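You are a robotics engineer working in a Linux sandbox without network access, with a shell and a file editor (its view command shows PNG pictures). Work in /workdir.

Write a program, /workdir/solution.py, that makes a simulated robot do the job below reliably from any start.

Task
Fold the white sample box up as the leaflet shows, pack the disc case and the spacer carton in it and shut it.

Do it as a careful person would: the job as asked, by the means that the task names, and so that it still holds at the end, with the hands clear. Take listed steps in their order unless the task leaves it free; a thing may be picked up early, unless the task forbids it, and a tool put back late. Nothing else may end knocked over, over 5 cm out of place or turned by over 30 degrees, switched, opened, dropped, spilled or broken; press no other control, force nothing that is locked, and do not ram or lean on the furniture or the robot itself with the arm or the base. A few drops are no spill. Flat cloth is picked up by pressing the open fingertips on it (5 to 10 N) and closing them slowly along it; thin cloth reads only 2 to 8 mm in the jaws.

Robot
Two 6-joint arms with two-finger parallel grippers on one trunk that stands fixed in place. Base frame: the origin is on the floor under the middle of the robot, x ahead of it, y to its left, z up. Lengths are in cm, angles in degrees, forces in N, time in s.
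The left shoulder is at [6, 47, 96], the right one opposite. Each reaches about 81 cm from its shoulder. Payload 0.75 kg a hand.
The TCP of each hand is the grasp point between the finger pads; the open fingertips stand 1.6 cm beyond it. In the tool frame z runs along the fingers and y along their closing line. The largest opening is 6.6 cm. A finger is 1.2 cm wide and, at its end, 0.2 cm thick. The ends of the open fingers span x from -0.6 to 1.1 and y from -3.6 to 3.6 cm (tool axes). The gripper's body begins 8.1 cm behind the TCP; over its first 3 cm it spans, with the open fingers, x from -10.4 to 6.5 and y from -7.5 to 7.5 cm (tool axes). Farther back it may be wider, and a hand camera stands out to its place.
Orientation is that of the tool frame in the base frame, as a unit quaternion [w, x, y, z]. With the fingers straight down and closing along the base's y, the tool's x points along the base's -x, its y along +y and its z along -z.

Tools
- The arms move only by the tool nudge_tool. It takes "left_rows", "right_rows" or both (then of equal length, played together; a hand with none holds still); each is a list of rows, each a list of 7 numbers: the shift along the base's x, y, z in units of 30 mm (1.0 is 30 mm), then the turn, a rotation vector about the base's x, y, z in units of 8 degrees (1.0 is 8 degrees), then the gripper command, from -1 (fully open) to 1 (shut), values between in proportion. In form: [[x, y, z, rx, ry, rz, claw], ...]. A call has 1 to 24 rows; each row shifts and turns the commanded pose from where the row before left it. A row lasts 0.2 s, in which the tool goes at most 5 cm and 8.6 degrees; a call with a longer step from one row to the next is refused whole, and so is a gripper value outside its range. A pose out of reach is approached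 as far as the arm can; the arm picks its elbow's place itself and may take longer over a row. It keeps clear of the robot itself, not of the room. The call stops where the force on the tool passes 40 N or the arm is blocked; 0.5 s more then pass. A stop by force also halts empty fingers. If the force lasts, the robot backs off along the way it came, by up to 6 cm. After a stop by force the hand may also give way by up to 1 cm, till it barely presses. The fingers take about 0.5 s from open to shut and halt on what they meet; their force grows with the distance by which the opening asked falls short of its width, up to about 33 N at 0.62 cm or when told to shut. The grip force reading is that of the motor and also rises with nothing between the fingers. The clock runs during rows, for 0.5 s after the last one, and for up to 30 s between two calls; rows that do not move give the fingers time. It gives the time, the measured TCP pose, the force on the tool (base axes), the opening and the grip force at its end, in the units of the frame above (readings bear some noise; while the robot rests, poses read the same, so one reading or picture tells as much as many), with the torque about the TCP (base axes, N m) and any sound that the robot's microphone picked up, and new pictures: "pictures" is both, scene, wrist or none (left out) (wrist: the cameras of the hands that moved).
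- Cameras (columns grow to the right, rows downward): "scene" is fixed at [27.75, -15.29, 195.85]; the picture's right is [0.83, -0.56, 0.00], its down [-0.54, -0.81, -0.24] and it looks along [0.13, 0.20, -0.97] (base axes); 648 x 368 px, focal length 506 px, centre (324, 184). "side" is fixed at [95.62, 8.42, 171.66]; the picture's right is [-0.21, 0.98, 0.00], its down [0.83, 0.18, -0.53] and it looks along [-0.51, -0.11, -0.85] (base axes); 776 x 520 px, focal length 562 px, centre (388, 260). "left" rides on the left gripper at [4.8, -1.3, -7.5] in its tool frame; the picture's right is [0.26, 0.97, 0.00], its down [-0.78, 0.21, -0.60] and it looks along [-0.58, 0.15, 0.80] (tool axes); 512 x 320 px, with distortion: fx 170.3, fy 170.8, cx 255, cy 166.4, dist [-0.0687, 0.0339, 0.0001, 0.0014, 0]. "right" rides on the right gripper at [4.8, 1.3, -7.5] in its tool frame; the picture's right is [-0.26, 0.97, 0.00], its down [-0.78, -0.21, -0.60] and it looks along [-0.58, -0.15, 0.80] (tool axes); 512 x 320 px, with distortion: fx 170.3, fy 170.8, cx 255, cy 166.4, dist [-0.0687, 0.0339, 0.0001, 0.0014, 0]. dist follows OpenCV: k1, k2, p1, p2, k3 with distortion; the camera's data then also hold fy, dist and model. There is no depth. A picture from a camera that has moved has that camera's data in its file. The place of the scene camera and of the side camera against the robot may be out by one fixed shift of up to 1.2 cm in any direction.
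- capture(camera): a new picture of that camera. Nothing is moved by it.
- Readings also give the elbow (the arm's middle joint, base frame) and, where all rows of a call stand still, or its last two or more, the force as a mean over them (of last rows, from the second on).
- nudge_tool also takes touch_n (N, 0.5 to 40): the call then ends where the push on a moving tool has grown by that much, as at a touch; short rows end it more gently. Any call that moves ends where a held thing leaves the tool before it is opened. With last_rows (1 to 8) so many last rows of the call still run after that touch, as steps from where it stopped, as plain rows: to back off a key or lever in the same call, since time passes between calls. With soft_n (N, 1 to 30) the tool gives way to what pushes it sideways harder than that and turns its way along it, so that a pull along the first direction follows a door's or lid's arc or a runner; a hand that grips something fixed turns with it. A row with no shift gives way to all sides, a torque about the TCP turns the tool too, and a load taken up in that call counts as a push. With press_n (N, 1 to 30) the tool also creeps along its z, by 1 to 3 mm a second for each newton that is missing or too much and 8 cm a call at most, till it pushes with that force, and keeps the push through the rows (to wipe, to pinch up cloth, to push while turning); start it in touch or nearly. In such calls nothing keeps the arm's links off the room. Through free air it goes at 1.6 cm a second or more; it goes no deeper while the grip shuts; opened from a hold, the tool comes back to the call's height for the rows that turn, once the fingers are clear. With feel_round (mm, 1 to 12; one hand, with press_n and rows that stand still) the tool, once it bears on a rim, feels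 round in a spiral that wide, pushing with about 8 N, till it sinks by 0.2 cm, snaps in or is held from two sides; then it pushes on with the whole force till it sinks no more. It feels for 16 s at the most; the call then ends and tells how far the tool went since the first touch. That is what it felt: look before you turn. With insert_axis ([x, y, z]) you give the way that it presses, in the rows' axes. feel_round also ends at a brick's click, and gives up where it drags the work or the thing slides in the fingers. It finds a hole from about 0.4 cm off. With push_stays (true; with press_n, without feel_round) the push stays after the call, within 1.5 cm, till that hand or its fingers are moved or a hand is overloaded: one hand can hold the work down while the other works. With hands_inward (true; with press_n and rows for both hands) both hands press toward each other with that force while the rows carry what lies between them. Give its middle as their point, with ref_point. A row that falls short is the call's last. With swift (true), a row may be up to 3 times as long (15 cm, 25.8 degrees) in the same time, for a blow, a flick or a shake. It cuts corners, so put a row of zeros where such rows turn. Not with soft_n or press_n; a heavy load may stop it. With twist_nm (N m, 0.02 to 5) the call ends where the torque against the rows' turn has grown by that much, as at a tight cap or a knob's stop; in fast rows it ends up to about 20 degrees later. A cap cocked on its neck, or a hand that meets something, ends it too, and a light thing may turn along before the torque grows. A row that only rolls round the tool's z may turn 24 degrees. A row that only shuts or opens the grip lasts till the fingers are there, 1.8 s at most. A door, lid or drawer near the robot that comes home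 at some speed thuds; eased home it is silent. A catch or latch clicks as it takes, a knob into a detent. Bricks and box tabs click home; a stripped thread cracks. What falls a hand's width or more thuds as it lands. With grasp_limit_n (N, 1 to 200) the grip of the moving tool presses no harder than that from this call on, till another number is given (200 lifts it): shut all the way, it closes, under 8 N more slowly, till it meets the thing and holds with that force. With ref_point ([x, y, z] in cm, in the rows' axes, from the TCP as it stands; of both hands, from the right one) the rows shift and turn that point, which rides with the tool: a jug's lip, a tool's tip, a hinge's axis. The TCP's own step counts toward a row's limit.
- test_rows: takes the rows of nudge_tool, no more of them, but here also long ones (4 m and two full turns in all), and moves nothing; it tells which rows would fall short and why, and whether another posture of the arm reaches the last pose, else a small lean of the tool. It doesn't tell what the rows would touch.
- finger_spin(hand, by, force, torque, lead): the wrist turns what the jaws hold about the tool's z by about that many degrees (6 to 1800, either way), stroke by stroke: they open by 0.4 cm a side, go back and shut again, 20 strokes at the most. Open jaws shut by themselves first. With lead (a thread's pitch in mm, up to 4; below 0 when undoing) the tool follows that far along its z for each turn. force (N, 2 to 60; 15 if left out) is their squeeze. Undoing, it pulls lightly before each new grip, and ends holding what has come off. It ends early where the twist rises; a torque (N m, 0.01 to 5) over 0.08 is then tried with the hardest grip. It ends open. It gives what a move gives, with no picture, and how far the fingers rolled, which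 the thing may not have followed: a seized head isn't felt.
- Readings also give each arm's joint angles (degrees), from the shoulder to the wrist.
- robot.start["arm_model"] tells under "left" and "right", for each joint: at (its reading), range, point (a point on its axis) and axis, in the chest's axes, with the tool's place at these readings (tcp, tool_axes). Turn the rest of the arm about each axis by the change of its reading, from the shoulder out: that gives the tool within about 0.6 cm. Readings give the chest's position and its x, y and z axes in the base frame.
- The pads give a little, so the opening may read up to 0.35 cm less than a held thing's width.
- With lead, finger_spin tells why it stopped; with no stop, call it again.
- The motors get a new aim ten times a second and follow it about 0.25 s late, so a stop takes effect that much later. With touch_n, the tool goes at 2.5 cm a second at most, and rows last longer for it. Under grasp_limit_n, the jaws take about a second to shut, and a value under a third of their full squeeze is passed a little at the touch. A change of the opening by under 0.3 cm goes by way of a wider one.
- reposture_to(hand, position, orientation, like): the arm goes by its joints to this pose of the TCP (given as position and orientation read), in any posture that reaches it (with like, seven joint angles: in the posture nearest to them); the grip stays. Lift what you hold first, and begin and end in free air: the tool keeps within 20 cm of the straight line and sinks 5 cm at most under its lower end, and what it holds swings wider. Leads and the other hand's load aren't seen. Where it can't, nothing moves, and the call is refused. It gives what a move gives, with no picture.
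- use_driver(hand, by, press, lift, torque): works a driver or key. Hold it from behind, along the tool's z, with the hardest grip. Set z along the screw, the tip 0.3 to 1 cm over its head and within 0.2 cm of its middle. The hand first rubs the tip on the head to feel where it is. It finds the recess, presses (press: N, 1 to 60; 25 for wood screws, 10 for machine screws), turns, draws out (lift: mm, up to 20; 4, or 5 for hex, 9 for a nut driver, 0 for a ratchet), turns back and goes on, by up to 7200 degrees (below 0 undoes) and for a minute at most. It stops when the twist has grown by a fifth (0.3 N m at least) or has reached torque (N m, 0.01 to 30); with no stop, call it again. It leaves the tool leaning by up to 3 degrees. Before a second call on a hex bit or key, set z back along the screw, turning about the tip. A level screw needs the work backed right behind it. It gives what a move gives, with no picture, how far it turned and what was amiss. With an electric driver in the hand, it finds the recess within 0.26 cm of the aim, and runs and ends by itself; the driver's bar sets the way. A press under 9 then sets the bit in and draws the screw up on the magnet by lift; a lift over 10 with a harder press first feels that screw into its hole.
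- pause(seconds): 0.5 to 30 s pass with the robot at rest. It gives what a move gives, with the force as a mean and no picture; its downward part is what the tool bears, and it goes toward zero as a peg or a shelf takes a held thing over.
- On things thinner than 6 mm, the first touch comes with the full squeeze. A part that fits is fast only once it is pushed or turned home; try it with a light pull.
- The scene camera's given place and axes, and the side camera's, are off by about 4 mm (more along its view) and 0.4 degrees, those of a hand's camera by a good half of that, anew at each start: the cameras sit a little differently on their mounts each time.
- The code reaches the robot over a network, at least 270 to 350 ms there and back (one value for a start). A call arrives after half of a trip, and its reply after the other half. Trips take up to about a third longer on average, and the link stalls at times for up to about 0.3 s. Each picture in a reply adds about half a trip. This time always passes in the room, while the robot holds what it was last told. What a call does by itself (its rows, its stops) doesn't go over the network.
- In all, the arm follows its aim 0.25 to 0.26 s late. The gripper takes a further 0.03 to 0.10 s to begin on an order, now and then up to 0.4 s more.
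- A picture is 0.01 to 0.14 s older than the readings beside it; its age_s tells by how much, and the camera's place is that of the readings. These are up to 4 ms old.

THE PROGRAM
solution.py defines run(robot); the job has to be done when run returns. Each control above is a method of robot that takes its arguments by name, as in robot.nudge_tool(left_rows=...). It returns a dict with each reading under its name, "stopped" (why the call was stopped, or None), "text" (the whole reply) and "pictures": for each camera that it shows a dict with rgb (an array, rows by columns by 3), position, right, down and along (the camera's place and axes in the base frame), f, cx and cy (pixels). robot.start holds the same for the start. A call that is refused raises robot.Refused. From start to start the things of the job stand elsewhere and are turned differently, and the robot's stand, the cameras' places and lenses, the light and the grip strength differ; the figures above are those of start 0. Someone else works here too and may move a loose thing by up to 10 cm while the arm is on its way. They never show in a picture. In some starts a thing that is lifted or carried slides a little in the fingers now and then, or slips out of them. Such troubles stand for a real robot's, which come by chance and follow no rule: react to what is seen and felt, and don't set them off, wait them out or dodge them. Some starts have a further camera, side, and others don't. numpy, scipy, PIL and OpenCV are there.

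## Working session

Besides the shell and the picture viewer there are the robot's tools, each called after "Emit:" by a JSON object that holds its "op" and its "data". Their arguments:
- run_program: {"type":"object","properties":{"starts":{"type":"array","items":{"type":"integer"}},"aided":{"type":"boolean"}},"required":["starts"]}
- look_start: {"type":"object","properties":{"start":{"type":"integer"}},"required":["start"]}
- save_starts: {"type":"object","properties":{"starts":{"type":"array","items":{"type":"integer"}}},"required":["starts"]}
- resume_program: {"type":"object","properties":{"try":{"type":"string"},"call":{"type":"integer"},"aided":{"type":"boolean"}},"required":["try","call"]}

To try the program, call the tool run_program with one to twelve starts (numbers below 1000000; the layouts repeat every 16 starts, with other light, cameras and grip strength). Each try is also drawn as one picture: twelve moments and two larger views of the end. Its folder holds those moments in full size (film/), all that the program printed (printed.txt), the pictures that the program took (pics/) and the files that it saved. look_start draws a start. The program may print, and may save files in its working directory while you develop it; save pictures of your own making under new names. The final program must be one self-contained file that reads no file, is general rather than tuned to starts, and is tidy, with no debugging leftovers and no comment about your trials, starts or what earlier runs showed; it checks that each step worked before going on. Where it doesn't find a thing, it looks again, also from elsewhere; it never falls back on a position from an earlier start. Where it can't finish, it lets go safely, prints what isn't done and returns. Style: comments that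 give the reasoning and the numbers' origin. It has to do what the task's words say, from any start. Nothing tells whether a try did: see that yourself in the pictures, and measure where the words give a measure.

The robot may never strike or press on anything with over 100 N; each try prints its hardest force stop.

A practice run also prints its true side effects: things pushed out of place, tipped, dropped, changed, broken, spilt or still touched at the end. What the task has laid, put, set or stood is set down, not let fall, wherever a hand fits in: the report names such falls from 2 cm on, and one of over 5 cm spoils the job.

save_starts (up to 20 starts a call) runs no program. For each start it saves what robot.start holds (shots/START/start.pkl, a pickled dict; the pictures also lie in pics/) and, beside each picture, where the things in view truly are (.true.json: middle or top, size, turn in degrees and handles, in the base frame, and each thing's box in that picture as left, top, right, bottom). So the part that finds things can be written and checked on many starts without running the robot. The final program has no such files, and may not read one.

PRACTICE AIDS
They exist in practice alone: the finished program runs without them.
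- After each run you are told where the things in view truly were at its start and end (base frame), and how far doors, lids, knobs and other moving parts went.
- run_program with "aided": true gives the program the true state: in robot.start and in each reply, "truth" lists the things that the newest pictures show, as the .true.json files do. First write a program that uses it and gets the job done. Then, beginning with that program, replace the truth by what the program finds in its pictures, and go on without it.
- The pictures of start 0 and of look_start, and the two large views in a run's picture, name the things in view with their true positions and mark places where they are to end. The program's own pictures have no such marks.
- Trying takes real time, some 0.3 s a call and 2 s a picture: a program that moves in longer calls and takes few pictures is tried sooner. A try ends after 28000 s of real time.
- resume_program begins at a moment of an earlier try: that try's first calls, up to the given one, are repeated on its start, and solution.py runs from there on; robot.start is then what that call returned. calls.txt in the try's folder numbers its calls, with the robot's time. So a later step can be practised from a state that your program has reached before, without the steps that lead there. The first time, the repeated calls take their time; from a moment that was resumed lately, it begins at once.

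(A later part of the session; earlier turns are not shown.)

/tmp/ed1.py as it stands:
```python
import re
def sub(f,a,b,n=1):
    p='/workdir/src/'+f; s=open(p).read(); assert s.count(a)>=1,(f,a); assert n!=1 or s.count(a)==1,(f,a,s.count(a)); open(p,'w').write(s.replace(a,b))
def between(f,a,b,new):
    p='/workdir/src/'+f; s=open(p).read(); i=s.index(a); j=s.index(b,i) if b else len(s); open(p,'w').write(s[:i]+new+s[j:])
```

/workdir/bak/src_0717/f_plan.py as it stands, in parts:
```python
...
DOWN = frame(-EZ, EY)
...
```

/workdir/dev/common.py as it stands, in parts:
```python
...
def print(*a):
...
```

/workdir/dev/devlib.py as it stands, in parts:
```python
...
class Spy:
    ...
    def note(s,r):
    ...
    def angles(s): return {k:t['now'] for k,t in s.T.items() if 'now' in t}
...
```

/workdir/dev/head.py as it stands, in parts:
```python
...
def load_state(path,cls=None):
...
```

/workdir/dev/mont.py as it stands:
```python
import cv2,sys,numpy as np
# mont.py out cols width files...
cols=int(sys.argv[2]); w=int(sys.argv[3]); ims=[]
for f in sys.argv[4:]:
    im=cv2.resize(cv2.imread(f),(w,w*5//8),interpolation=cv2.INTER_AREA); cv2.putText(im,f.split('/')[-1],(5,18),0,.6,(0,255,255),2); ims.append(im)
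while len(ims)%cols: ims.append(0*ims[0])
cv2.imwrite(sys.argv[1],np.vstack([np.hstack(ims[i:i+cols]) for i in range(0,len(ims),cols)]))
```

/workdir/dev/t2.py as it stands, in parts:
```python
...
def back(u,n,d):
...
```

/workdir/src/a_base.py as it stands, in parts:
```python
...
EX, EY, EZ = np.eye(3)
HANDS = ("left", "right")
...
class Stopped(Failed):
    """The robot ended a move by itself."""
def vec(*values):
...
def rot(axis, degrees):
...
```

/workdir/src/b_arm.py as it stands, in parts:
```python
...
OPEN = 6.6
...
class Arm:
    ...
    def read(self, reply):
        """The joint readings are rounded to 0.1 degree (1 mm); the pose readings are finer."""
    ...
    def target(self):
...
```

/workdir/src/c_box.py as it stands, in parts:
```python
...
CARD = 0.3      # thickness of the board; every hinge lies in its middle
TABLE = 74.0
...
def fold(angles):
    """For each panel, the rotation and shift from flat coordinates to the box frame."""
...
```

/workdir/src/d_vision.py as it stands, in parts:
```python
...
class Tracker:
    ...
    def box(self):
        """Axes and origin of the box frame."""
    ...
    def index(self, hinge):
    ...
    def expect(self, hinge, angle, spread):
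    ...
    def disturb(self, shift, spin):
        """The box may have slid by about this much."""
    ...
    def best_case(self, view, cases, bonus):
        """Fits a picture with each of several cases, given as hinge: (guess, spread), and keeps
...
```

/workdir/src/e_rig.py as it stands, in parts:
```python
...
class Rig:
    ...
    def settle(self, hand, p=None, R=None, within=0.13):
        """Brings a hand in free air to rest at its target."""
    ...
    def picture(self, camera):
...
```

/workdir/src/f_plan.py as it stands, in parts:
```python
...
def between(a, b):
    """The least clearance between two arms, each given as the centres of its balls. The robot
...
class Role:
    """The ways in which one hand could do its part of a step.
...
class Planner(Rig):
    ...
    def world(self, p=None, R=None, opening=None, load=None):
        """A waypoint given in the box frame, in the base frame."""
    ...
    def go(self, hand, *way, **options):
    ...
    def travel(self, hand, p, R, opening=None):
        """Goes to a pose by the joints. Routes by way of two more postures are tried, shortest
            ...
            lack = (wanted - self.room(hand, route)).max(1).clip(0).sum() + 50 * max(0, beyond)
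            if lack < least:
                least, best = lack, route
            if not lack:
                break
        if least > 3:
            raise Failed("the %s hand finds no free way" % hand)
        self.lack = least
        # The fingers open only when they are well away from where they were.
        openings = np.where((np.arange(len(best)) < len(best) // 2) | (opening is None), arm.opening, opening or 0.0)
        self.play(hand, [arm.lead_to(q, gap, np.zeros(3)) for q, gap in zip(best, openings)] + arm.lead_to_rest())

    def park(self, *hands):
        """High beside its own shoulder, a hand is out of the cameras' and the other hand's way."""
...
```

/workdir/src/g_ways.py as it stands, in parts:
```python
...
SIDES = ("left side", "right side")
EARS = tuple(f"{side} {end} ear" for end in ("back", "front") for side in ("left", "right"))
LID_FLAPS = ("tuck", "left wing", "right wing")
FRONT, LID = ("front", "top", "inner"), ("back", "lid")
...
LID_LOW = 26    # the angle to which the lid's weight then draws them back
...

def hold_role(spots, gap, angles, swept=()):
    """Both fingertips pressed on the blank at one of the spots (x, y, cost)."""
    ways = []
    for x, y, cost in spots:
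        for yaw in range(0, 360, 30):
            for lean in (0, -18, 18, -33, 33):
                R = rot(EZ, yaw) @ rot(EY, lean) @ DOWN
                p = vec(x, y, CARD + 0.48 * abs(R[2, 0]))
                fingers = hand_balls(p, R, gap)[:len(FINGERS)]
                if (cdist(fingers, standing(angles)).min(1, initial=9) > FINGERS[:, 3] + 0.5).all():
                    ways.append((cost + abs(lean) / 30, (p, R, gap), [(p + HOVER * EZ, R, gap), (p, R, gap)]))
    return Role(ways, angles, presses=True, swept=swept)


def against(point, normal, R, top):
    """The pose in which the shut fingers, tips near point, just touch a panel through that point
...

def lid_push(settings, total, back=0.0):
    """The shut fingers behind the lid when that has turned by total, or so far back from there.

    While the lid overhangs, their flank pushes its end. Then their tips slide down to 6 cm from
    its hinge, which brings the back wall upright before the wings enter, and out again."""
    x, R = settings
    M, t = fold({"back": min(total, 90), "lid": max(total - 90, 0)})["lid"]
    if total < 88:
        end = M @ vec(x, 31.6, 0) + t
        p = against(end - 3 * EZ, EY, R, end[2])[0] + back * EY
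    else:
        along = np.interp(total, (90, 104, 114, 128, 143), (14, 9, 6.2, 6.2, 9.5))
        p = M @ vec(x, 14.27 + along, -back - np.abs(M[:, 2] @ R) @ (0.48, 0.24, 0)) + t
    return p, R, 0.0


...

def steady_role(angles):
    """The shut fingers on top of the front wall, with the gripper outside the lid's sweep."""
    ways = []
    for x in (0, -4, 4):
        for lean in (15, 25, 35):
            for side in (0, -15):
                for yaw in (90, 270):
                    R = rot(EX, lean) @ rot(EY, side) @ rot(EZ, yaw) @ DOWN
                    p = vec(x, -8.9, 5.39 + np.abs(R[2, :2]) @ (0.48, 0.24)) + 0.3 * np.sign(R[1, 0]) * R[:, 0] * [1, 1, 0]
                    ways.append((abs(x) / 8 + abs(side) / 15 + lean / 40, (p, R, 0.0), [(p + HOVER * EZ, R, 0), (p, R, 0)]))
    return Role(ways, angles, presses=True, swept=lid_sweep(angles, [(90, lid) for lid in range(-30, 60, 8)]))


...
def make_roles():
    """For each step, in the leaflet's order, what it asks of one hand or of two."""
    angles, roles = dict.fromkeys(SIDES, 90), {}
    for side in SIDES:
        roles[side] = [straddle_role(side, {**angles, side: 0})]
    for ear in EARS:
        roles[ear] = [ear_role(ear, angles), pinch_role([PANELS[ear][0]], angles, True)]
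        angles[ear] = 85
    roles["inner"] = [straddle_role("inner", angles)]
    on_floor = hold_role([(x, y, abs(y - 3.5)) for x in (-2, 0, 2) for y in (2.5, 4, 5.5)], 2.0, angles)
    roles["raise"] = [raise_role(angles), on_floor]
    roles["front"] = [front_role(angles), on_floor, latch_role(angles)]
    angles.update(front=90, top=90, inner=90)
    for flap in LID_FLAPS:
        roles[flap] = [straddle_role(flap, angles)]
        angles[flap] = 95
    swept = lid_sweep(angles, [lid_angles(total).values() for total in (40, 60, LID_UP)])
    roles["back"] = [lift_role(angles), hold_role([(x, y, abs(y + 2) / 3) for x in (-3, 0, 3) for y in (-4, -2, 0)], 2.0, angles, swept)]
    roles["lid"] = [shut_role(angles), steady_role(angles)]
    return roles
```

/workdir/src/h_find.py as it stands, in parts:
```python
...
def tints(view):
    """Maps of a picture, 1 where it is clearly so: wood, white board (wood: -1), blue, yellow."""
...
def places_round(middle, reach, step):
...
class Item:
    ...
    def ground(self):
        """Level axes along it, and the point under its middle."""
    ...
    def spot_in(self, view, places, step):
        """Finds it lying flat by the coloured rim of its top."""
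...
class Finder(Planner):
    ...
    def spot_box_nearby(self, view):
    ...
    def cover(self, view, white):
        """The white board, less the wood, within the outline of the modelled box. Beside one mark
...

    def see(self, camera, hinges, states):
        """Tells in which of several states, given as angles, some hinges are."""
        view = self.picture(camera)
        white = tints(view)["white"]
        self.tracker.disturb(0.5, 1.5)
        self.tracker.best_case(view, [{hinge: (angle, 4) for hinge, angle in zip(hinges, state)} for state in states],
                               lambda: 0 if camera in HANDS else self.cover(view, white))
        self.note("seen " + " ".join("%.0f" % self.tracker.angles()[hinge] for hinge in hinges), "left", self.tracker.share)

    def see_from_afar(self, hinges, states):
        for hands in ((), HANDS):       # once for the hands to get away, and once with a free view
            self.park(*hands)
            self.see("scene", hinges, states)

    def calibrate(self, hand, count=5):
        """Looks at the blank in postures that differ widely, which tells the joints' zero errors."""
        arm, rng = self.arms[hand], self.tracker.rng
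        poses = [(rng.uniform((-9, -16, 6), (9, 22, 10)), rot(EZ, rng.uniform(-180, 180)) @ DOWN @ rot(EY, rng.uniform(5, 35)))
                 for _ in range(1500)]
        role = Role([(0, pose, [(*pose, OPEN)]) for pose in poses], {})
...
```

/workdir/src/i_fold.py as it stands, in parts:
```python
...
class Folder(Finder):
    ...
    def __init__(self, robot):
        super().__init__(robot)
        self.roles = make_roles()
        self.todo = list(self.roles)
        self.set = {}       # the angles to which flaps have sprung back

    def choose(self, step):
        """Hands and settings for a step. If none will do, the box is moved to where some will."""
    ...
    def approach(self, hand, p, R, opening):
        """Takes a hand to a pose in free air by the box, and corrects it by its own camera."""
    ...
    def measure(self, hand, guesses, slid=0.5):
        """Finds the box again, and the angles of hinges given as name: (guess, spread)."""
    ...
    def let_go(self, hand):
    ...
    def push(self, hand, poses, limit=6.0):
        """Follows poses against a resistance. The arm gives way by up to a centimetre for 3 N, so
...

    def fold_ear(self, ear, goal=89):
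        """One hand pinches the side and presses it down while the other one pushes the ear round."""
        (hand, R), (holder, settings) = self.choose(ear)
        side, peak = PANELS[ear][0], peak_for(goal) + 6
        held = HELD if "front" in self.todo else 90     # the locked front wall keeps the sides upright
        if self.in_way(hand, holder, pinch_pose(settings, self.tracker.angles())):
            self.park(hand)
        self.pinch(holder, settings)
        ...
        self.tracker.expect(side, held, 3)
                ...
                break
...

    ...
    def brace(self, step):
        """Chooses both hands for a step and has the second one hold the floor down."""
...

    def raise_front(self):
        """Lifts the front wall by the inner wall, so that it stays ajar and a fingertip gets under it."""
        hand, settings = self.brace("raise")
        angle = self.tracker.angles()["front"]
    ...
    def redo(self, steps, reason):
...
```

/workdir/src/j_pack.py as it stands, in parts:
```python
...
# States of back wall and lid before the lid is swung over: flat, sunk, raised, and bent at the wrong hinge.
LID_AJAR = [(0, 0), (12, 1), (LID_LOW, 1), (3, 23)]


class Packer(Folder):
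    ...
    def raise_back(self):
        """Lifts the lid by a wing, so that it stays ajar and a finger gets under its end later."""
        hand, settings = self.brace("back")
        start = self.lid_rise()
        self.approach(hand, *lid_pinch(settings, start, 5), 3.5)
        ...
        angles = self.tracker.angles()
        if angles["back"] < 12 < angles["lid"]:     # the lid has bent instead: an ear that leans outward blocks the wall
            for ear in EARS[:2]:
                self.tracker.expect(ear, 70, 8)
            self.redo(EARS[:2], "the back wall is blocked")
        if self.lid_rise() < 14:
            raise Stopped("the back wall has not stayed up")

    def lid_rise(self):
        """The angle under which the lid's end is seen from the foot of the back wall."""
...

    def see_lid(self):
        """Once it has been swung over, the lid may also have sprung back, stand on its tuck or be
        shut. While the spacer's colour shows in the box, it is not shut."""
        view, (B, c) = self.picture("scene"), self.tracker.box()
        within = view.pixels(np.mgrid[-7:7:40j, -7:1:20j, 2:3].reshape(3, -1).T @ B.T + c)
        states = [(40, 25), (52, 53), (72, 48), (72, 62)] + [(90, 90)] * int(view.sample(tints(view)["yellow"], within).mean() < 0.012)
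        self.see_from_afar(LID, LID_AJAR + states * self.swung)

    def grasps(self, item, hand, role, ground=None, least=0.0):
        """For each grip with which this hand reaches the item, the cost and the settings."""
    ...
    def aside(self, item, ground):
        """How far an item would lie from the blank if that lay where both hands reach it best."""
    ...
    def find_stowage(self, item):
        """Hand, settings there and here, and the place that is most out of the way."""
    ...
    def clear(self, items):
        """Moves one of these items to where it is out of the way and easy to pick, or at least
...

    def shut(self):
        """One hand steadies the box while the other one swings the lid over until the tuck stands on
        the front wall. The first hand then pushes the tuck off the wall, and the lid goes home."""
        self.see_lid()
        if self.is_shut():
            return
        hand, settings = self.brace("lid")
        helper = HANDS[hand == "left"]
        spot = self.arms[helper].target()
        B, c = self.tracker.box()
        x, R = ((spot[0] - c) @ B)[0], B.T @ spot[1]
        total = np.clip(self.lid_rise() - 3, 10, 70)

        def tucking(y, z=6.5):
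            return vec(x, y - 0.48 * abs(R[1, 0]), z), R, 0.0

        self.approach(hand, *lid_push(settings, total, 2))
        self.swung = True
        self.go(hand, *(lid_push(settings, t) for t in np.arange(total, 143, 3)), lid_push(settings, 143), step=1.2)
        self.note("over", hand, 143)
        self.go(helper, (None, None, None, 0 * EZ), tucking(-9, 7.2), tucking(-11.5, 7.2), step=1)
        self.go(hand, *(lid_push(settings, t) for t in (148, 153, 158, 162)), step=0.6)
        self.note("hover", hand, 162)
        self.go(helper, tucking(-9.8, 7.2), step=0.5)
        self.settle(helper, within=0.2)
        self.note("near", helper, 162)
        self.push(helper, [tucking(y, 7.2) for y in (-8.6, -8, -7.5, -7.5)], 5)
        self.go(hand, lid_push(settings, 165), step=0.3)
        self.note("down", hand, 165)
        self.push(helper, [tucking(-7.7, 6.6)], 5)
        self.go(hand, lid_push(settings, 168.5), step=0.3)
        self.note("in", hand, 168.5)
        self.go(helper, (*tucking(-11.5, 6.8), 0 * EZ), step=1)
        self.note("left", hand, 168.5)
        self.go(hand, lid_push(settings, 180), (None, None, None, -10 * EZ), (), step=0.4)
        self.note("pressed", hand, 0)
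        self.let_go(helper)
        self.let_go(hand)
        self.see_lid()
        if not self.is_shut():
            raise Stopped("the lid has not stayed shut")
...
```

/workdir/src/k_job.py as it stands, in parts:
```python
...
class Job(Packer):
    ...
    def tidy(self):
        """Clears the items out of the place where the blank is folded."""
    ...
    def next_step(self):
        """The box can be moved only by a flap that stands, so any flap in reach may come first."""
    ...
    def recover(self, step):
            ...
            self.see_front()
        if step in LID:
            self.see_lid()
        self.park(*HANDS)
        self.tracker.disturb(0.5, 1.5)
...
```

```bash
cd /workdir; cat > /tmp/e.py <<'E'
exec(open('/tmp/ed1.py').read())
sub('f_plan.py','''        # The fingers open only when they are well away from where they were.
        openings = np.where((np.arange(len(best)) < len(best) // 2) | (opening is None), arm.opening, opening or 0.0)
''','''        # The fingers shut at once, but open only when they are well away from where they were.
        opening = arm.opening if opening is None else opening
        openings = np.where(np.arange(len(best)) < len(best) // 2, min(arm.opening, opening), opening)
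''')
between('g_ways.py','def lid_push(','def steady_role(','''def lid_touch(settings, back, lid, along, off=0.0):
    """The shut fingertips on the lid's outer face, so far along from its hinge, or so far off it."""
    x, R = settings
    M, t = fold({"back": back, "lid": lid})["lid"]
    return M @ vec(x, 14.27 + along, -off - np.abs(M[:, 2] @ R) @ (0.48, 0.24, 0)) + t, R, 0.0


def lid_push(settings, total, off=0.0, lift=0.0):
    """The shut fingers behind the lid when that has turned by total, or so far off and above.

    While the lid overhangs, their flank pushes its end. Then their tips slide down to 6 cm from
    its hinge, which brings the back wall upright before the wings enter, and out again."""
    if total >= 88:
        return lid_touch(settings, min(total, 90), max(total - 90, 0), np.interp(total, (90, 104, 114, 128, 143), (14, 9, 6.2, 6.2, 9.5)))
    (x, R), (M, t) = settings, fold({"back": total})["lid"]
    end = M @ vec(x, 31.6, 0) + t
    return against(end - 3 * EZ, EY, R, end[2])[0] + vec(0, off, lift), R, 0.0


def shut_role(angles, bent):
    """A lid whose hinge has been bent before is pushed at its foot, for which the hand has to lean more."""
    ways = []
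    for x in (0, -4):
        for lean in (38, 45) if bent else (22, 32):
            for side in (0, -15):
                for yaw in (0, 90, 180, 270):
                    s = x, rot(EX, -lean) @ rot(EY, side) @ rot(EZ, -yaw) @ DOWN
                    poses = [lid_push(s, *at) for at in ((LID_LOW, 2, 8), (LID_LOW, 2), (60,), (90,), (130,), (150,), (175,))]
                    poses[4:4] = [lid_touch(s, 52, 48, 2)] * bent
                    ways.append((abs(x) / 8 + abs(side) / 15 + bent * lean / 20, s, poses))
    return Role(ways, angles, np.s_[:, -1:])


def view_role():
    """The hand's camera looks at the box from beside it, from higher up than the lid can stand."""
    ways = []
    for around in range(-210, 31, 30):
        for z in (20, 24):
            for yaw in (0, -25, 25):
                pose = vec(0, 8, z) + 18 * rot(EZ, around) @ EX, rot(EZ, around + 180 + yaw) @ DOWN
                ways.append((2 * abs(np.sin(np.radians(around))) + z / 8 + abs(yaw) / 25, pose, [(*pose, OPEN)]))
    return Role(ways, {})


''')
sub('g_ways.py','''    roles["lid"] = [shut_role(angles), steady_role(angles)]
    return roles''','''    roles["back, packed"] = [roles["back"][0], hold_role([(x, -3, 0) for x in (-3, 0, 3)], 2.0, angles, swept, 2.2)]
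    roles["lid"] = [shut_role(angles, False), steady_role(angles)]
    roles["lid, bent"] = [shut_role(angles, True), roles["lid"][1]]
    roles["view"] = [view_role()]
    return roles''')
sub('g_ways.py','''def hold_role(spots, gap, angles, swept=()):
    """Both fingertips pressed on the blank at one of the spots (x, y, cost)."""''','''def hold_role(spots, gap, angles, swept=(), height=0.0):
    """Both fingertips pressed on the blank, or on what lies on it, at one of the spots (x, y, cost)."""''')
sub('g_ways.py','p = vec(x, y, CARD + 0.48 * abs(R[2, 0]))','p = vec(x, y, CARD + height + 0.48 * abs(R[2, 0]))')
sub('g_ways.py','''"""For each step, in the leaflet's order, what it asks of one hand or of two."""''','''"""For each step, what it asks of one hand or of two."""''')
sub('i_fold.py','''        self.todo = list(self.roles)
''','''        self.todo = [*SIDES, *EARS, "inner", "raise", "front", *LID_FLAPS, "back", "lid"]      # as on the leaflet
''')
sub('i_fold.py','''    def raise_front(self):
        """Lifts the front wall by the inner wall, so that it stays ajar and a fingertip gets under it."""
''','''    def overlook(self):
        """Takes a hand to where its camera has the whole box in view."""
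        (hand, pose), = self.choose("view")
        self.travel(hand, *self.world(*pose)[:2], OPEN)
        return hand

    def check(self, least):
        """Has flaps folded anew that have been knocked back to less than these angles."""
        self.measure(self.overlook(), {flap: (self.tracker.angles()[flap], 4) for flap in least}, 0.3)
        low = [flap for flap, angle in least.items() if self.tracker.angles()[flap] < angle]
        if low:
            self.redo(low, "the %s has been knocked back" % low[0])

    def raise_front(self):
        """Lifts the front wall by the inner wall, so that it stays ajar and a fingertip gets under it."""
        self.check(dict.fromkeys(EARS[2:], 78))
''')
sub('i_fold.py','''    def fold_ear(self, ear, goal=89):
        """One hand pinches the side and presses it down while the other one pushes the ear round."""
        (hand, R), (holder, settings) = self.choose(ear)
''','''    def fold_ear(self, ear):
        """One hand pinches the side and presses it down while the other one pushes the ear round.
        An ear short of 80 degrees blocks its wall; a front ear past 90 is in the inner wall's way."""
        (hand, R), (holder, settings) = self.choose(ear)
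        goal = 89 if "front" in ear else 91
''')
sub('j_pack.py','''LID_AJAR = [(0, 0), (12, 1), (LID_LOW, 1), (3, 23)]
''','''LID_AJAR = [(0, 0), (12, 1), (LID_LOW, 1), (3, 23), (16, 26)]
# And after that: sprung back, leaning on a finger, standing on its tuck, and shut.
LID_OVER = [(40, 25), (52, 50), (74, 50), (80, 64), (89, 91)]
''')
sub('j_pack.py','''        hand, settings = self.brace("back")
        start''','''        if self.lid_rise() < 8:
            self.check({**dict.fromkeys(EARS[:2] + LID_FLAPS, 80), "tuck": 66})
        hand, settings = self.brace("back" if self.loose else "back, packed")
        start''')
sub('j_pack.py','''        if angles["back"] < 12 < angles["lid"]:     # the lid has bent instead: an ear that leans outward blocks the wall
            for ear in EARS[:2]:
                self.tracker.expect(ear, 70, 8)
            self.redo(EARS[:2], "the back wall is blocked")
        if self.lid_rise() < 14:
''','''        if angles["back"] < 12 < angles["lid"]:     # the lid has bent instead: an ear that leans outward blocks the wall
            self.check(dict.fromkeys(EARS[:2], 87))
        if self.lid_rise() < 14:
''')
between('j_pack.py','    def see_lid(','    def grasps(','''    def see_lid(self):
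        """The scene camera hardly tells the lid's two hinges apart, so a hand's camera has the last word."""
        states = LID_AJAR + LID_OVER * self.swung
        self.see_from_afar(LID, states)
        self.see(self.overlook(), LID, states)

''')
s=open('/workdir/src/j_pack.py').read()
s=s[:s.index('    def shut(self):')]+'''    def shut(self):
        """One hand steadies the box while the other one swings the lid over. The first hand then
        guides the tuck in behind the front wall."""
        if self.is_shut():
            return
        if self.lid_rise() < 12:
            self.redo(["back"], "the back wall has sunk")
        bent = self.tracker.angles()["lid"] > 12
        hand, settings = self.brace("lid, bent" if bent else "lid")
        helper = HANDS[hand == "left"]
        self.swing(hand, settings, bent)
        self.tuck_in(hand, settings, helper)
        self.let_go(helper)
        self.let_go(hand)
        self.see_lid()
        if not self.is_shut():
            raise Stopped("the lid has not stayed shut")

    def swing(self, hand, settings, bent):
        """If the lid's hinge passes 55 degrees before the back wall stands, the wings run into the ears."""
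        arm, total = self.arms[hand], np.clip(self.lid_rise() - 3, 10, 76)
        self.approach(hand, *lid_push(settings, total, 2, 8 * (total < 60)))
        self.go(hand, lid_push(settings, total, 2))
        self.swung = True
        if bent:
            self.go(hand, *(lid_push(settings, t) for t in np.arange(total, 80, 3)), *(lid_touch(settings, 52, 46, a) for a in (12, 2)), step=1.2)
            self.note("low", hand, 52)
            self.push(hand, [lid_touch(settings, back, 46, 2) for back in (62, 72, 82, 90, 90)], 5)
            legs = [[(*lid_touch(settings, 90, 48, 5), 0 * EZ)], [lid_push(settings, 143)]]
        else:
            legs = [[lid_push(settings, t) for t in totals] for totals in (np.arange(total, 129, 3), (132, 136), (140, 143))]
        for leg in legs:
            self.go(hand, *leg, step=1.2)
            self.note("over", hand, 143)
            if np.linalg.norm(arm.pose()[0] - arm.target()[0]) > 1.5:
                raise Stopped("the lid has jammed")

    def tuck_in(self, hand, settings, helper):
        """The tuck's end passes the top of the front wall when the lid has turned by 165 degrees.
        Until then the helping hand keeps it pushed in. If the lid still comes to stand on it,
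        2 cm too high, that is tried again before the lid can spring back."""
        arm, spot, (B, c) = self.arms[hand], self.arms[helper].target(), self.tracker.box()
        x, R = ((spot[0] - c) @ B)[0], B.T @ spot[1]

        def tucking(y, z=7.2):
            return vec(x, y - 0.48 * abs(R[1, 0]), z), R, 0.0

        self.go(helper, (None, None, None, 0 * EZ), tucking(-9), tucking(-11.5), step=1)
        self.go(hand, *(lid_push(settings, t) for t in (148, 153, 158, 162)), step=0.6)
        for farther in (0, 0.3, 0.6):
            self.note("hover", hand, 162)
            self.go(helper, tucking(-9.8), step=0.5)
            self.settle(helper, within=0.2)
            self.push(helper, [tucking(y + farther) for y in (-8.6, -8, -7.5, -7.5)], 5)
            self.go(hand, lid_push(settings, 165), step=0.3)
            self.push(helper, [tucking(farther - 7.7, 6.6)], 5)
            self.go(hand, lid_push(settings, 171.5 + 3 * farther), step=0.3)
            self.note("in", hand, 171.5)
            self.go(helper, (*tucking(-11.5, 6.8), 0 * EZ), step=1)
            self.go(hand, lid_push(settings, 180), (None, None, None, -10 * EZ), (), step=0.4)
            self.note("pressed", hand, 0)
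            if arm.pose()[0][2] < arm.target()[0][2] + 1:
                break
            self.go(hand, (None, None, None, 0 * EZ), lid_push(settings, 159), lid_push(settings, 162), step=0.6)

    def is_shut(self):
        """The lid is seen to lie level, and the spacer's colour does not show under it."""
        if sum(self.tracker.angles()[hinge] for hinge in LID) < 170:
            return False
        self.park(*HANDS)
        return not self.items[-1].spot_in(self.picture("scene"), places_round(self.tracker.box()[1], 20, 1), 1)
'''
open('/workdir/src/j_pack.py','w').write(s)
sub('k_job.py','''        if step in LID:
            self.see_lid()
''','''        if step in LID or "back" not in self.todo:
            self.see_lid()
''')
sub('h_find.py','''    def see(self, camera, hinges, states):
        """Tells in which of several states, given as angles, some hinges are."""
        view = self.picture(camera)
        white = tints(view)["white"]
        self.tracker.disturb(0.5, 1.5)
        self.tracker.best_case(view, [{hinge: (angle, 4) for hinge, angle in zip(hinges, state)} for state in states],
                               lambda: 0 if camera in HANDS else self.cover(view, white))
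''','''    def see(self, camera, hinges, states):
        """Tells in which of several states, given as angles, some hinges are. If none fits, the
        box may have been dragged; it is then sought in each of them."""
        view, cases = self.picture(camera), [{hinge: (angle, 4) for hinge, angle in zip(hinges, state)} for state in states]
        white = tints(view)["white"]

        def decide():
            self.tracker.disturb(0.5, 1.5)
            self.tracker.best_case(view, cases, lambda: 0 if camera in HANDS else self.cover(view, white))
            return self.tracker.share

        if decide() < 0.68 and camera not in HANDS and all(arm.pose()[0][2] > TABLE + 25 for arm in self.arms.values()):
            for case in cases:
                for hinge, guess in case.items():
                    self.tracker.expect(hinge, *guess)
                if self.spot_box_nearby(view):
                    break
            decide()
''')
E
python3 /tmp/e.py; grep -n "self.roles" src/*.py | head -20; cat dev/dry.py | head -40; cat dev/build.sh; ls runs/066_start149/state_[a-z]*; grep "==== " runs/066_start149/out.txt | tail -5;  grep "==== " runs/066_start142/out.txt | tail -6
```

```text
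src/i_fold.py:19:        self.roles = make_roles()
src/i_fold.py:26:            plan = self.plan(self.roles[step]) or not self.handles() and self.plan(self.roles[step], least=-0.7)
src/i_fold.py:30:            self.relocate([step] + [other for other in self.todo if other != step and other in self.roles])
src/i_fold.py:52:            if not all(self.plan(self.roles[step], end, 1.0) for step in steps[most::-1]):
src/i_fold.py:67:                while most < len(steps) and self.plan(self.roles[steps[most]], end, 1.0):
src/i_fold.py:286:                role = self.roles[flap][0]
src/j_pack.py:210:        self.roles[item.name] = [grasp_role(options[hand], self.tracker.angles(), item.spot, 6.3, [hand])]
src/k_job.py:21:                if self.plan(self.roles[flap], least=spare):
exec(open('/workdir/dev/head.py').read())
import time
class R: Refused=KeyError
def make(s):
    r=R(); r.start=start(s); g=Job(r); v=View('scene',r.start['pictures']['scene']); g.tracker.aim(v)
    T={**truth(s%16),**truth(s%16+16)}; b=T['white sample box']
    g.spot_table(v); g.tracker.put(rot(EZ,b['yaw']),vec(*b['centre'])); g.tracker.update(v); g.tracker.put(rot(EZ,b['yaw']),vec(*b['centre'])); g.tracker.x[2]=74
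    g.spot_leaflet(v); v2=View('side',r.start['pictures']['side']); g.spot_leaflet(v2)
    for it in g.items:
        t=T[it.name]; lay(g,it,(rot(EZ,t['yaw']),vec(*t['centre'][:2],74)))
    return g
def lay(g,it,ground):
    it.R=ground[0]; it.c=ground[1]+it.size[2]/2*EZ; g.solids[it.name]=Solid.block(it.size,it.c,it.R)
def setang(g,step):
    A={'raise':{'front':20},'front':dict(front=90,top=90,inner=90),'back':dict(back=40)}.get(step,{step:90} if step in HINGES else {})
    for k,v in A.items(): g.tracker.expect(k,v,1)
def fake(g,out):
    def pick(h,it,s): out.append(' <%s %s %s'%(it.name[:4],h[0],s[0]))
    def place(h,it,s,ground,height):
        lay(g,it,ground()); out.append('->%.0f,%.0f,%.0f a%.0f>'%(*it.c[:2],it.yaw(),g.aside(it,it.ground())) if height<5 else '>')
    def rake(it,h,s):
        B,c=it.ground(); top=s[0]@s[2]<abs(it.size@s[2])/2-.5; lay(g,it,(B,c-B@s[2]*(1.5 if top else 4))); out.append(' <rake %s %s %d %.0f>'%(it.name[:4],h[0],top,np.degrees(np.arccos(-s[1][2,2]))))
    def relocate(steps):
        place=g.handles() and g.find_place(steps,pinch_role(g.handles(),g.tracker.angles()))
        if not place: raise Failed('no place '+steps[0])
        g.tracker.put(*place[0][-1]); out.append(' [%s: %s %.0f,%.0f,%.0f n%d]'%(steps[0],place[1][0],*g.tracker.x[:2],np.degrees(g.tracker.x[3]),g.found))
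    g.pick,g.place,g.rake,g.relocate=pick,place,rake,relocate; g.park=lambda *a:None
if __name__=='__main__':
  for s in map(int,sys.argv[2:]):
    g=make(s); t=time.time(); out=['%d:'%s]; fake(g,out)
    try:
        while g.todo:
            g.tidy(); step=g.next_step()
            if step in [it.name for it in g.items]: g.pack([it for it in g.items if it.name==step][0])
            elif sys.argv[1]=='all': g.choose(step)
            setang(g,step); g.todo.remove(step)
    except Failed as e: out.append(' FAIL %s'%e)
    print(''.join(out),'%.0fs'%(time.time()-t),flush=True)
#!/bin/bash
# build.sh [statefile]
cd /workdir; cat src/[a-y]_*.py dev/devlib.py dev/common.py dev/e.py > solution.py
if [ -n "$1" ]; then python -c "
import sys,zlib,base64
print('STATE=%r'%base64.b64encode(zlib.compress(open(sys.argv[1],'rb').read())).decode())" $1 >> solution.py; fi
python -c "import ast;ast.parse(open('solution.py').read())"
runs/066_start149/state_back.pkl
runs/066_start149/state_cal.pkl
runs/066_start149/state_disc_case.pkl
runs/066_start149/state_front.pkl
runs/066_start149/state_inner.pkl
runs/066_start149/state_left_back_ear.pkl
runs/066_start149/state_left_front_ear.pkl
runs/066_start149/state_left_side.pkl
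runs/066_start149/state_left_wing.pkl
runs/066_start149/state_lid.pkl
runs/066_start149/state_raise.pkl
runs/066_start149/state_right_back_ear.pkl
runs/066_start149/state_right_front_ear.pkl
runs/066_start149/state_right_side.pkl
runs/066_start149/state_right_wing.pkl
runs/066_start149/state_spacer_carton.pkl
runs/066_start149/state_tuck.pkl
==== #921 back
==== #945 disc case
==== #978 spacer carton
==== #1001 spacer carton
==== #1030 lid
==== #1125 back
==== #1147 disc case
==== #1178 spacer carton
==== #1209 lid
==== #1257 lid
==== #1297 lid
```

```bash
cd /workdir; grep -E "^====|located|chose" runs/066_start151/out.txt | head -12 | cut -c1-110; cat > dev/t24.py <<'E'
exec(open('/workdir/dev/dry.py').read().split("if __name__")[0])
g=load_state('/workdir/runs/066_start151/state_left_back_ear.pkl',Job); g.roles=make_roles()
print(g.tracker.x[:3],np.degrees(g.tracker.x[3]),[(it.name,it.c,it.yaw(),g.aside(it,it.ground())) for it in g.items],g.stowed,list(g.solids))
for it in g.items:
    s=g.find_stowage(it); print(it.name,s and (s[0],s[3][1],g.aside(it,s[3])))
E
python3 dev/t24.py; python3 dev/mont.py dev/m0.png 2 640 $(ls runs/066_start151/pics/*scene.png | sort -t/ -k4 -n | sed -n '1p;$p')
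```

```text
   #48 located 1.00 0.9 gap 6.59 ('disc', array([ 0.63, -0.02, -0.68]), 0, 0)
   #51 located 1.00 0.0 gap 6.59 ('disc', array([ 0.61, -0.01, -0.72]), 0, 0)
   #68 located 0.92 0.8 gap 6.24 ('disc', array([ 0.56,  0.08, -0.7 ]), 0, 0)
   #72 located 0.99 0.3 gap 6.59 ('spac', array([ 0.65, -0.02,  0.31]), -1, 0)
   #77 located 0.97 0.0 gap 6.59 ('spac', array([ 0.61, -0.04,  0.32]), -1, 0)
   #97 located 0.96 0.4 gap 5.84 ('spac', array([0.44, 0.19, 0.36]), -1, 0)
==== #97 left side
#97 chose ('left', (np.float64(0.0), 0, -1))
#115 chose ('left', (np.float64(-1.75), 0, -1))
#131 chose ('left', (np.float64(-1.75), 0, -1))
#153 chose ('left', (np.float64(-1.75), 0, -1))
#170 chose ('left', (np.float64(-1.75), 0, -1))
[38.72 21.72 74.1 ] 57.951485206402644 [('disc case', array([25.25, 48.62, 75.15]), np.float64(151.0), np.float64(8.160745221147074)), ('spacer carton', array([43.12, -4.25, 75.1 ]), np.float64(0.0), np.float64(-13.208333333333336))] {'spacer carton', 'disc case'} ['platform', 'column', 'leaflet', 'wall 0', 'wall 2', 'wall 3', 'disc case', 'spacer carton']
disc case ('left', array([25.,  8., 74.]), np.float64(-3.434671708797584))
spacer carton ('right', array([ 67., -20.,  74.]), np.float64(5.25))
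```

View /workdir/dev/m0.png

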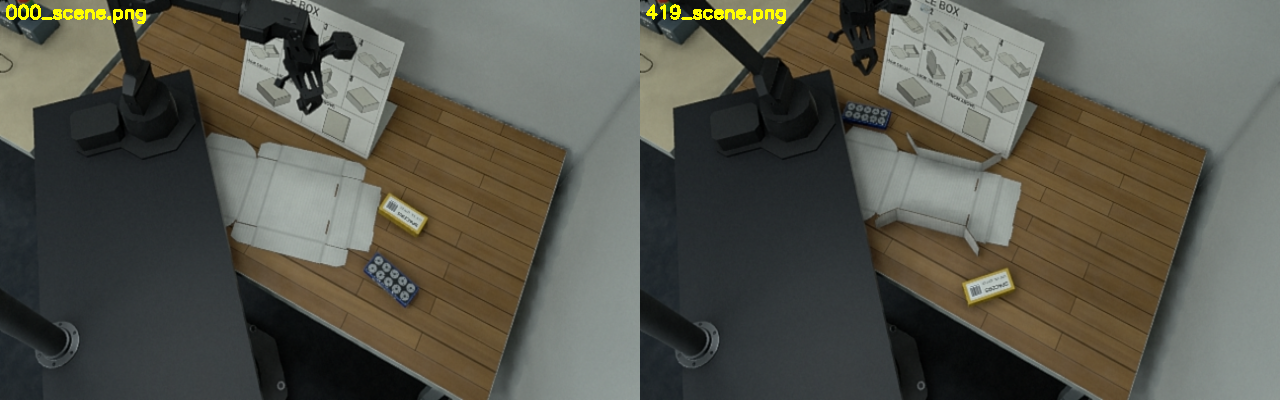

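```bash
cd /workdir; cat > /tmp/e.py <<'E'
exec(open('/tmp/ed1.py').read())
between('k_job.py','    def tidy(','    def next_step(','''    def tidy(self):
        """Clears the items out of the place where the blank is folded. One that has been moved is
        moved again if it can now get farther, as by the other hand."""
        def worth(item):
            now = self.aside(item, item.ground())
            if now >= 2 or item.name not in self.stowed:
                return now < 2
            stowage = self.find_stowage(item)
            return stowage and self.aside(item, stowage[3]) > now + 4

        for _ in range(6 * ("front" in self.todo)):
            items = list(filter(worth, self.loose))
            if not items:
                break
            self.clear(items)

''')
E
python3 /tmp/e.py; sed -i 's/elif sys.argv\[1\]==.all.: g.choose(step)/elif sys.argv[1]=="all":\n                for x in {"raise":["view"],"back":["view"]}.get(step,[])+[step]+{"lid":["lid, bent","back, packed","view"]}.get(step,[]): g.choose(x)/' dev/dry.py; (timeout 500 python3 dev/dry.py all 7 0 1 2 3 4 5 6 > /tmp/d1.txt 2>&1 &) ; timeout 500 python3 dev/dry.py all 8 9 10 11 12 13 14 15 > /tmp/d2.txt 2>&1; sleep 20; cat /tmp/d1.txt /tmp/d2.txt | sed -E 's/<(disc|spac) (l|r) \([^)]*\)>//g; s/ \([^)]*\)//g' | cut -c1-260
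```

```text
7: <disc r->67,-24,45 a6> <spac l->29,66,75 a25> [left back ear: l 40,0,10 n6] [front: r 44,-2,17 n2] [left wing: r 46,-2,17 n4]  [spacer carton: r 46,2,10 n2]  27s
0: <disc r->63,-18,75 a3> [left side: l 40,9,36 n2] [right back ear: r 44,-1,8 n3] [front: r 40,5,29 n2] [left wing: r 48,3,29 n4]  [spacer carton: l 46,5,22 n2]  8s
1: <disc r->63,-30,15 a7> [left back ear: r 41,-8,16 n6] [front: r 37,-2,23 n2] [left wing: r 35,-10,-12 n3]  <rake spac r 1 46> <rake spac r 1 38> <rake spac r 0 38> <rake spac r 0 25>  [lid: r 35,-8,-12 n1] 13s
2: <disc r->67,-28,30 a7> <spac l->35,50,150 a10> [left back ear: l 40,-1,17 n6] [front: r 42,-1,17 n2] [left wing: r 44,-3,10 n4]  [spacer carton: r 42,1,10 n2]  21s
3: <disc r->67,-20,15 a4> [left back ear: l 45,-4,2 n12]  <rake spac l 1 38> <spac l->63,16,120 a2> [spacer carton: r 43,-0,2 n2]  7s
4: <spac r->61,-32,0 a8> [left back ear: r 40,-4,23 n6] [front: l 36,-2,23 n2] [left wing: r 34,-12,-12 n3] <disc l->63,12,150 a0> [disc case: r 36,-10,-5 n2]   18s
8: [left side: l 39,-2,12 n8] [front: r 41,-2,-2 n5]   10s
9: [inner: l 42,2,42 n3] [tuck: r 48,2,28 n5]   [lid, bent: r 48,2,21 n2] 13s
10: <disc r->67,-28,60 a8> [left back ear: l 40,0,15 n6] [front: r 44,-2,15 n2]  <rake spac r 1 38> <rake spac r 0 46> <spac r->63,-16,0 a1>  14s
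11: <disc r->37,-32,0 a8> [inner: r 39,-1,-7 n8]   2s
12: [left side: r 42,-3,-5 n13]   4s
13: [right side: l 39,-1,-4 n12]   4s
14: <disc r->25,-32,0 a8> [right back ear: r 43,-4,6 n11]   5s
15: <disc r->67,-20,0 a5> <spac r->59,-30,15 a6> [left back ear: r 40,-0,17 n6] [front: r 42,-2,17 n2] [left wing: l 38,-8,-4 n4]   18s
```

```bash
cd /workdir; tail -n 2 /tmp/d1.txt | sed -E 's/<(disc|spac) (l|r) \([^)]*\)>//g; s/ \([^)]*\)//g' | cut -c1-260; dev/one runs/066_start142/state_back.pkl 4 300
```

```text
4: <spac r->61,-32,0 a8> [left back ear: r 40,-4,23 n6] [front: l 36,-2,23 n2] [left wing: r 34,-12,-12 n3] <disc l->63,12,150 a0> [disc case: r 36,-10,-5 n2]   18s
5: [left side: l 40,-1,6 n7] [front: l 40,-1,-1 n6]   10s
```

Emit:
{"op": "resume_program", "data": {"try": "runs/066_start142", "call": 1125, "aided": true}}

```text
start 142: the program ran to its end; ended at 2703 s after 123 calls; force stops 2, the hardest at 41 N; side effects: none; picture: runs/084_start142/film.png
truly, at the start (base frame, cm): white sample box middle [41.3, 2.4, 74.1], turned 34.0 degrees; disc case middle [25.4, -27.9, 75.1], turned -103.0 degrees; white sample box inside top [41.2, 2.6, 74.3], turned 34.0 degrees; spacer carton middle [41.2, -35.6, 75.1], turned -22.0 degrees; white sample box left front ear middle [38.0, -13.8, 74.1], turned to -0.0 degrees (shut 90.0, open 0.0); white sample box left side middle [31.5, -4.1, 74.1], turned to 0.0 degrees (shut 90.0, open 0.0); white sample box left back ear middle [25.1, 5.7, 74.1], turned to 0.0 degrees (shut 90.0, open 0.0); white sample box back wall middle [34.8, 12.2, 74.1], turned to -0.0 degrees (shut 90.0, open 0.0); white sample box inner wall middle [50.9, -12.1, 74.1], turned to -0.0 degrees (shut 90.0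, open 0.0); white sample box wall top middle [49.4, -9.7, 74.1], turned to -0.0 degrees (shut 90.0, open 0.0); white sample box front wall middle [47.8, -7.3, 74.1], turned to -0.0 degrees (shut 90.0, open 0.0); white sample box left lid wing middle [19.5, 15.9, 74.1], turned to 0.0 degrees (shut 90.0, open 0.0); white sample box lid middle [28.6, 21.5, 74.1], turned to 0.0 degrees (shut 90.0, open 0.0); white sample box right back ear middle [44.5, 18.6, 74.1], turned to 0.0 degrees (shut 90.0, open 0.0); white sample box right side middle [51.0, 8.9, 74.1], turned to 0.0 degrees (shut 90.0, open 0.0); white sample box right lid wing middle [37.3, 27.7, 74.1], turned to 0.0 degrees (shut 90.0, open 0.0)
truly, at the end (base frame, cm): white sample box middle [38.8, 0.3, 74.1], turned -2.0 degrees; disc case middle [38.8, 4.1, 75.4], turned -3.0 degrees; white sample box inside top [38.8, 0.5, 74.3], turned -2.0 degrees; spacer carton middle [38.8, -2.6, 75.4], turned 177.0 degrees; white sample box wall top middle [38.4, -8.6, 79.3], turned to 90.1 degrees (shut 90.0, open 0.0); white sample box left back ear middle [32.9, 9.4, 76.7], turned to 89.4 degrees (shut 90.0, open 0.0); white sample box left front ear middle [32.2, -8.3, 76.7], turned to 89.6 degrees (shut 90.0, open 0.0); white sample box back wall middle [39.2, 9.5, 76.7], turned to 87.6 degrees (shut 90.0, open 0.0); white sample box front wall middle [38.4, -8.9, 76.7], turned to 89.4 degrees (shut 90.0, open 0.0); white sample box inner wall middle [38.5, -8.2, 76.7], turned to 89.1 degrees (shut 90.0, open 0.0); white sample box lid flap middle [38.5, -7.7, 76.8], turned to 86.4 degrees (shut 90.0, open 0.0)
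truly, parts that move: white sample box left front ear turns from 90 (shut) to 0 (open) degrees: -0 at the start, -73.2 to 153.8 on the way, 89.6 at the end; white sample box left side turns from 90 (shut) to 0 (open) degrees: 0 at the start, 0 to 161.1 on the way, 89.6 at the end; white sample box left back ear turns from 90 (shut) to 0 (open) degrees: 0 at the start, -73.6 to 149.1 on the way, 89.4 at the end; white sample box back wall turns from 90 (shut) to 0 (open) degrees: -0 at the start, -1.8 to 90.5 on the way, 87.6 at the end; white sample box inner wall turns from 90 (shut) to 0 (open) degrees: -0 at the start, -0 to 154.9 on the way, 89.1 at the end; white sample box wall top turns from 90 (shut) to 0 (open) degrees: -0 at the start, -0.6 to 93.5 on the way, 90.1 at the end; white sample box front wall turns from 90 (shut) to 0 (open) degrees: -0 at the start, -0.3 to 90.6 on the way, 89.4 at the end; white sample box left lid wing turns from 90 (shut) to 0 (open) degrees: 0 at the start, 0 to 154.9 on the way, 90.3 at the end
back 21 dc 32 sc 29 lid 37
FAILED #1248 done
```

```bash
cd /workdir; dev/last 'back|lid|tuck' 'measured|seen|STOP|====|over|hover| in |pressed|low' 40
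```

```text
==== #1126 back
#1129 measured left back ear guess 84 seen 85.0+-1.3 true 83.2; right back ear guess 85 seen 87.1+-1.0 true 84.8; tuck guess 85 seen 83.6+-2.9 true 84.9; left wing guess 
 #1146 seen 25 -0 0.9 gap 3.04 g0 F [0. 1. 0.] miss [-0.12 0.07 -0.05] back=26 lid=-1 tuck=85
==== #1148 disc case
 #1174 in hand 1.05 0.0 gap 5.33 ('disc', ([-0.34, 0.01, -0.96]), 0, 0)
==== #1181 spacer carton
 #1206 in hand 0.75 0.0 gap 4.94 ('disc', ([-0.3 , 0.05, -0.72]), 1, 0) ('spac', ([-0.36, -0.09, -0.02]), 1, 0)
==== #1211 lid
 #1224 over 143.0 gap 0.00 g19 F [0. 2. 1.] miss [ 0.22 0.36 -0.02] back=90 lid=35 tuck=84
 #1225 over 143.0 gap 0.00 g20 F [-1. 1. 0.] miss [ 0.23 0.54 -0.04] back=90 lid=43 tuck=84
 #1226 over 143.0 gap 0.00 g19 F [ 1. -0. 0.] miss [ 0.2 0.51 -0.04] back=90 lid=51 tuck=84
 #1228 hover 162.0 gap 0.00 g19 F [-0. 1. 0.] miss [0.25 0.21 0.16] back=90 lid=70 tuck=84
 #1236 in 171.5 gap 0.00 g19 F [-1. 2. 1.] miss [0.3 0.15 0.31] back=88 lid=81 tuck=106
 #1238 pressed 0.0 gap 0.00 g19 F [ 2. -3. 8.] miss [-0. 0.24 -0.41] back=88 lid=94 tuck=87
 #1241 seen 91 89 0.7 gap 0.00 g19 F [ 3. -3. -0.] miss [ 0.12 0.42 -0.04] back=88 lid=93 tuck=86
 #1244 seen 94 75 0.7 gap 6.59 g0 F [1. 1. 0.] miss [ 0.09 0.29 -0.2 ] back=88 lid=93 tuck=86
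 #1246 seen 89 93 0.9 gap 6.59 g0 F [-0. 0. 0.] miss [-0.47 0.11 0.08] back=88 lid=93 tuck=86
```

```bash
cd /workdir; dev/one runs/066_start142/state_back.pkl 2 300 'g.todo=["back","lid"]; g.loose=[]; g.roles["back, packed"]=g.roles["back"]; _n=Folder.note; K=[0]
    def note(g,tag,*a):
        _n(g,tag,*a)
        if tag=="in" and K[0]<2: K[0]+=1; raise Stopped("test")
    Folder.note=note'
```

```text
(no output)
```

Emit:
{"op": "resume_program", "data": {"try": "runs/066_start142", "call": 1125, "aided": true}}

```text
start 142: the program ran to its end; ended at 2756 s after 151 calls; force stops 0; side effects: none; picture: runs/085_start142/film.png
truly, at the start (base frame, cm): white sample box middle [41.3, 2.4, 74.1], turned 34.0 degrees; disc case middle [25.4, -27.9, 75.1], turned -103.0 degrees; white sample box inside top [41.2, 2.6, 74.3], turned 34.0 degrees; spacer carton middle [41.2, -35.6, 75.1], turned -22.0 degrees; white sample box left front ear middle [38.0, -13.8, 74.1], turned to -0.0 degrees (shut 90.0, open 0.0); white sample box left side middle [31.5, -4.1, 74.1], turned to 0.0 degrees (shut 90.0, open 0.0); white sample box left back ear middle [25.1, 5.7, 74.1], turned to 0.0 degrees (shut 90.0, open 0.0); white sample box back wall middle [34.8, 12.2, 74.1], turned to -0.0 degrees (shut 90.0, open 0.0); white sample box inner wall middle [50.9, -12.1, 74.1], turned to -0.0 degrees (shut 90.0, open 0.0); white sample box wall top middle [49.4, -9.7, 74.1], turned to -0.0 degrees (shut 90.0, open 0.0); white sample box front wall middle [47.8, -7.3, 74.1], turned to -0.0 degrees (shut 90.0, open 0.0); white sample box left lid wing middle [19.5, 15.9, 74.1], turned to 0.0 degrees (shut 90.0, open 0.0); white sample box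 lid middle [28.6, 21.5, 74.1], turned to 0.0 degrees (shut 90.0, open 0.0); white sample box right back ear middle [44.5, 18.6, 74.1], turned to 0.0 degrees (shut 90.0, open 0.0); white sample box right side middle [51.0, 8.9, 74.1], turned to 0.0 degrees (shut 90.0, open 0.0); white sample box right lid wing middle [37.3, 27.7, 74.1], turned to 0.0 degrees (shut 90.0, open 0.0)
truly, at the end (base frame, cm): white sample box middle [38.7, 1.8, 74.1], turned -2.0 degrees; disc case middle [25.6, -31.8, 75.1], turned 179.0 degrees; white sample box inside top [38.7, 2.0, 74.3], turned -2.0 degrees; spacer carton middle [41.2, -35.6, 75.1], turned -22.0 degrees; white sample box back wall middle [39.1, 11.1, 76.7], turned to 87.6 degrees (shut 90.0, open 0.0); white sample box wall top middle [38.3, -7.1, 79.3], turned to 89.3 degrees (shut 90.0, open 0.0); white sample box front wall middle [38.3, -7.4, 76.7], turned to 89.4 degrees (shut 90.0, open 0.0); white sample box right back ear middle [45.3, 10.4, 76.7], turned to 89.5 degrees (shut 90.0, open 0.0)
truly, parts that move: white sample box left front ear turns from 90 (shut) to 0 (open) degrees: -0 at the start, -0 to -0 on the way, -0 at the end; white sample box left side turns from 90 (shut) to 0 (open) degrees: 0 at the start, 0 to 90.4 on the way, 89.6 at the end; white sample box left back ear turns from 90 (shut) to 0 (open) degrees: 0 at the start, 0 to 90.1 on the way, 89.5 at the end; white sample box back wall turns from 90 (shut) to 0 (open) degrees: -0 at the start, -0.1 to 90.5 on the way, 87.6 at the end; white sample box inner wall turns from 90 (shut) to 0 (open) degrees: -0 at the start, -0 to 89.9 on the way, 89.9 at the end; white sample box wall top turns from 90 (shut) to 0 (open) degrees: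 -0 at the start, -0 to 91.1 on the way, 89.3 at the end; white sample box front wall turns from 90 (shut) to 0 (open) degrees: -0 at the start, -0 to 90.4 on the way, 89.4 at the end; white sample box left lid wing turns from 90 (shut) to 0 (open) degrees: 0 at the start, 0 to 92.2 on the way, 90.5 at the end
back 21 STOP@1174 STOP@1222 lid 43
FAILED #1276 done
```

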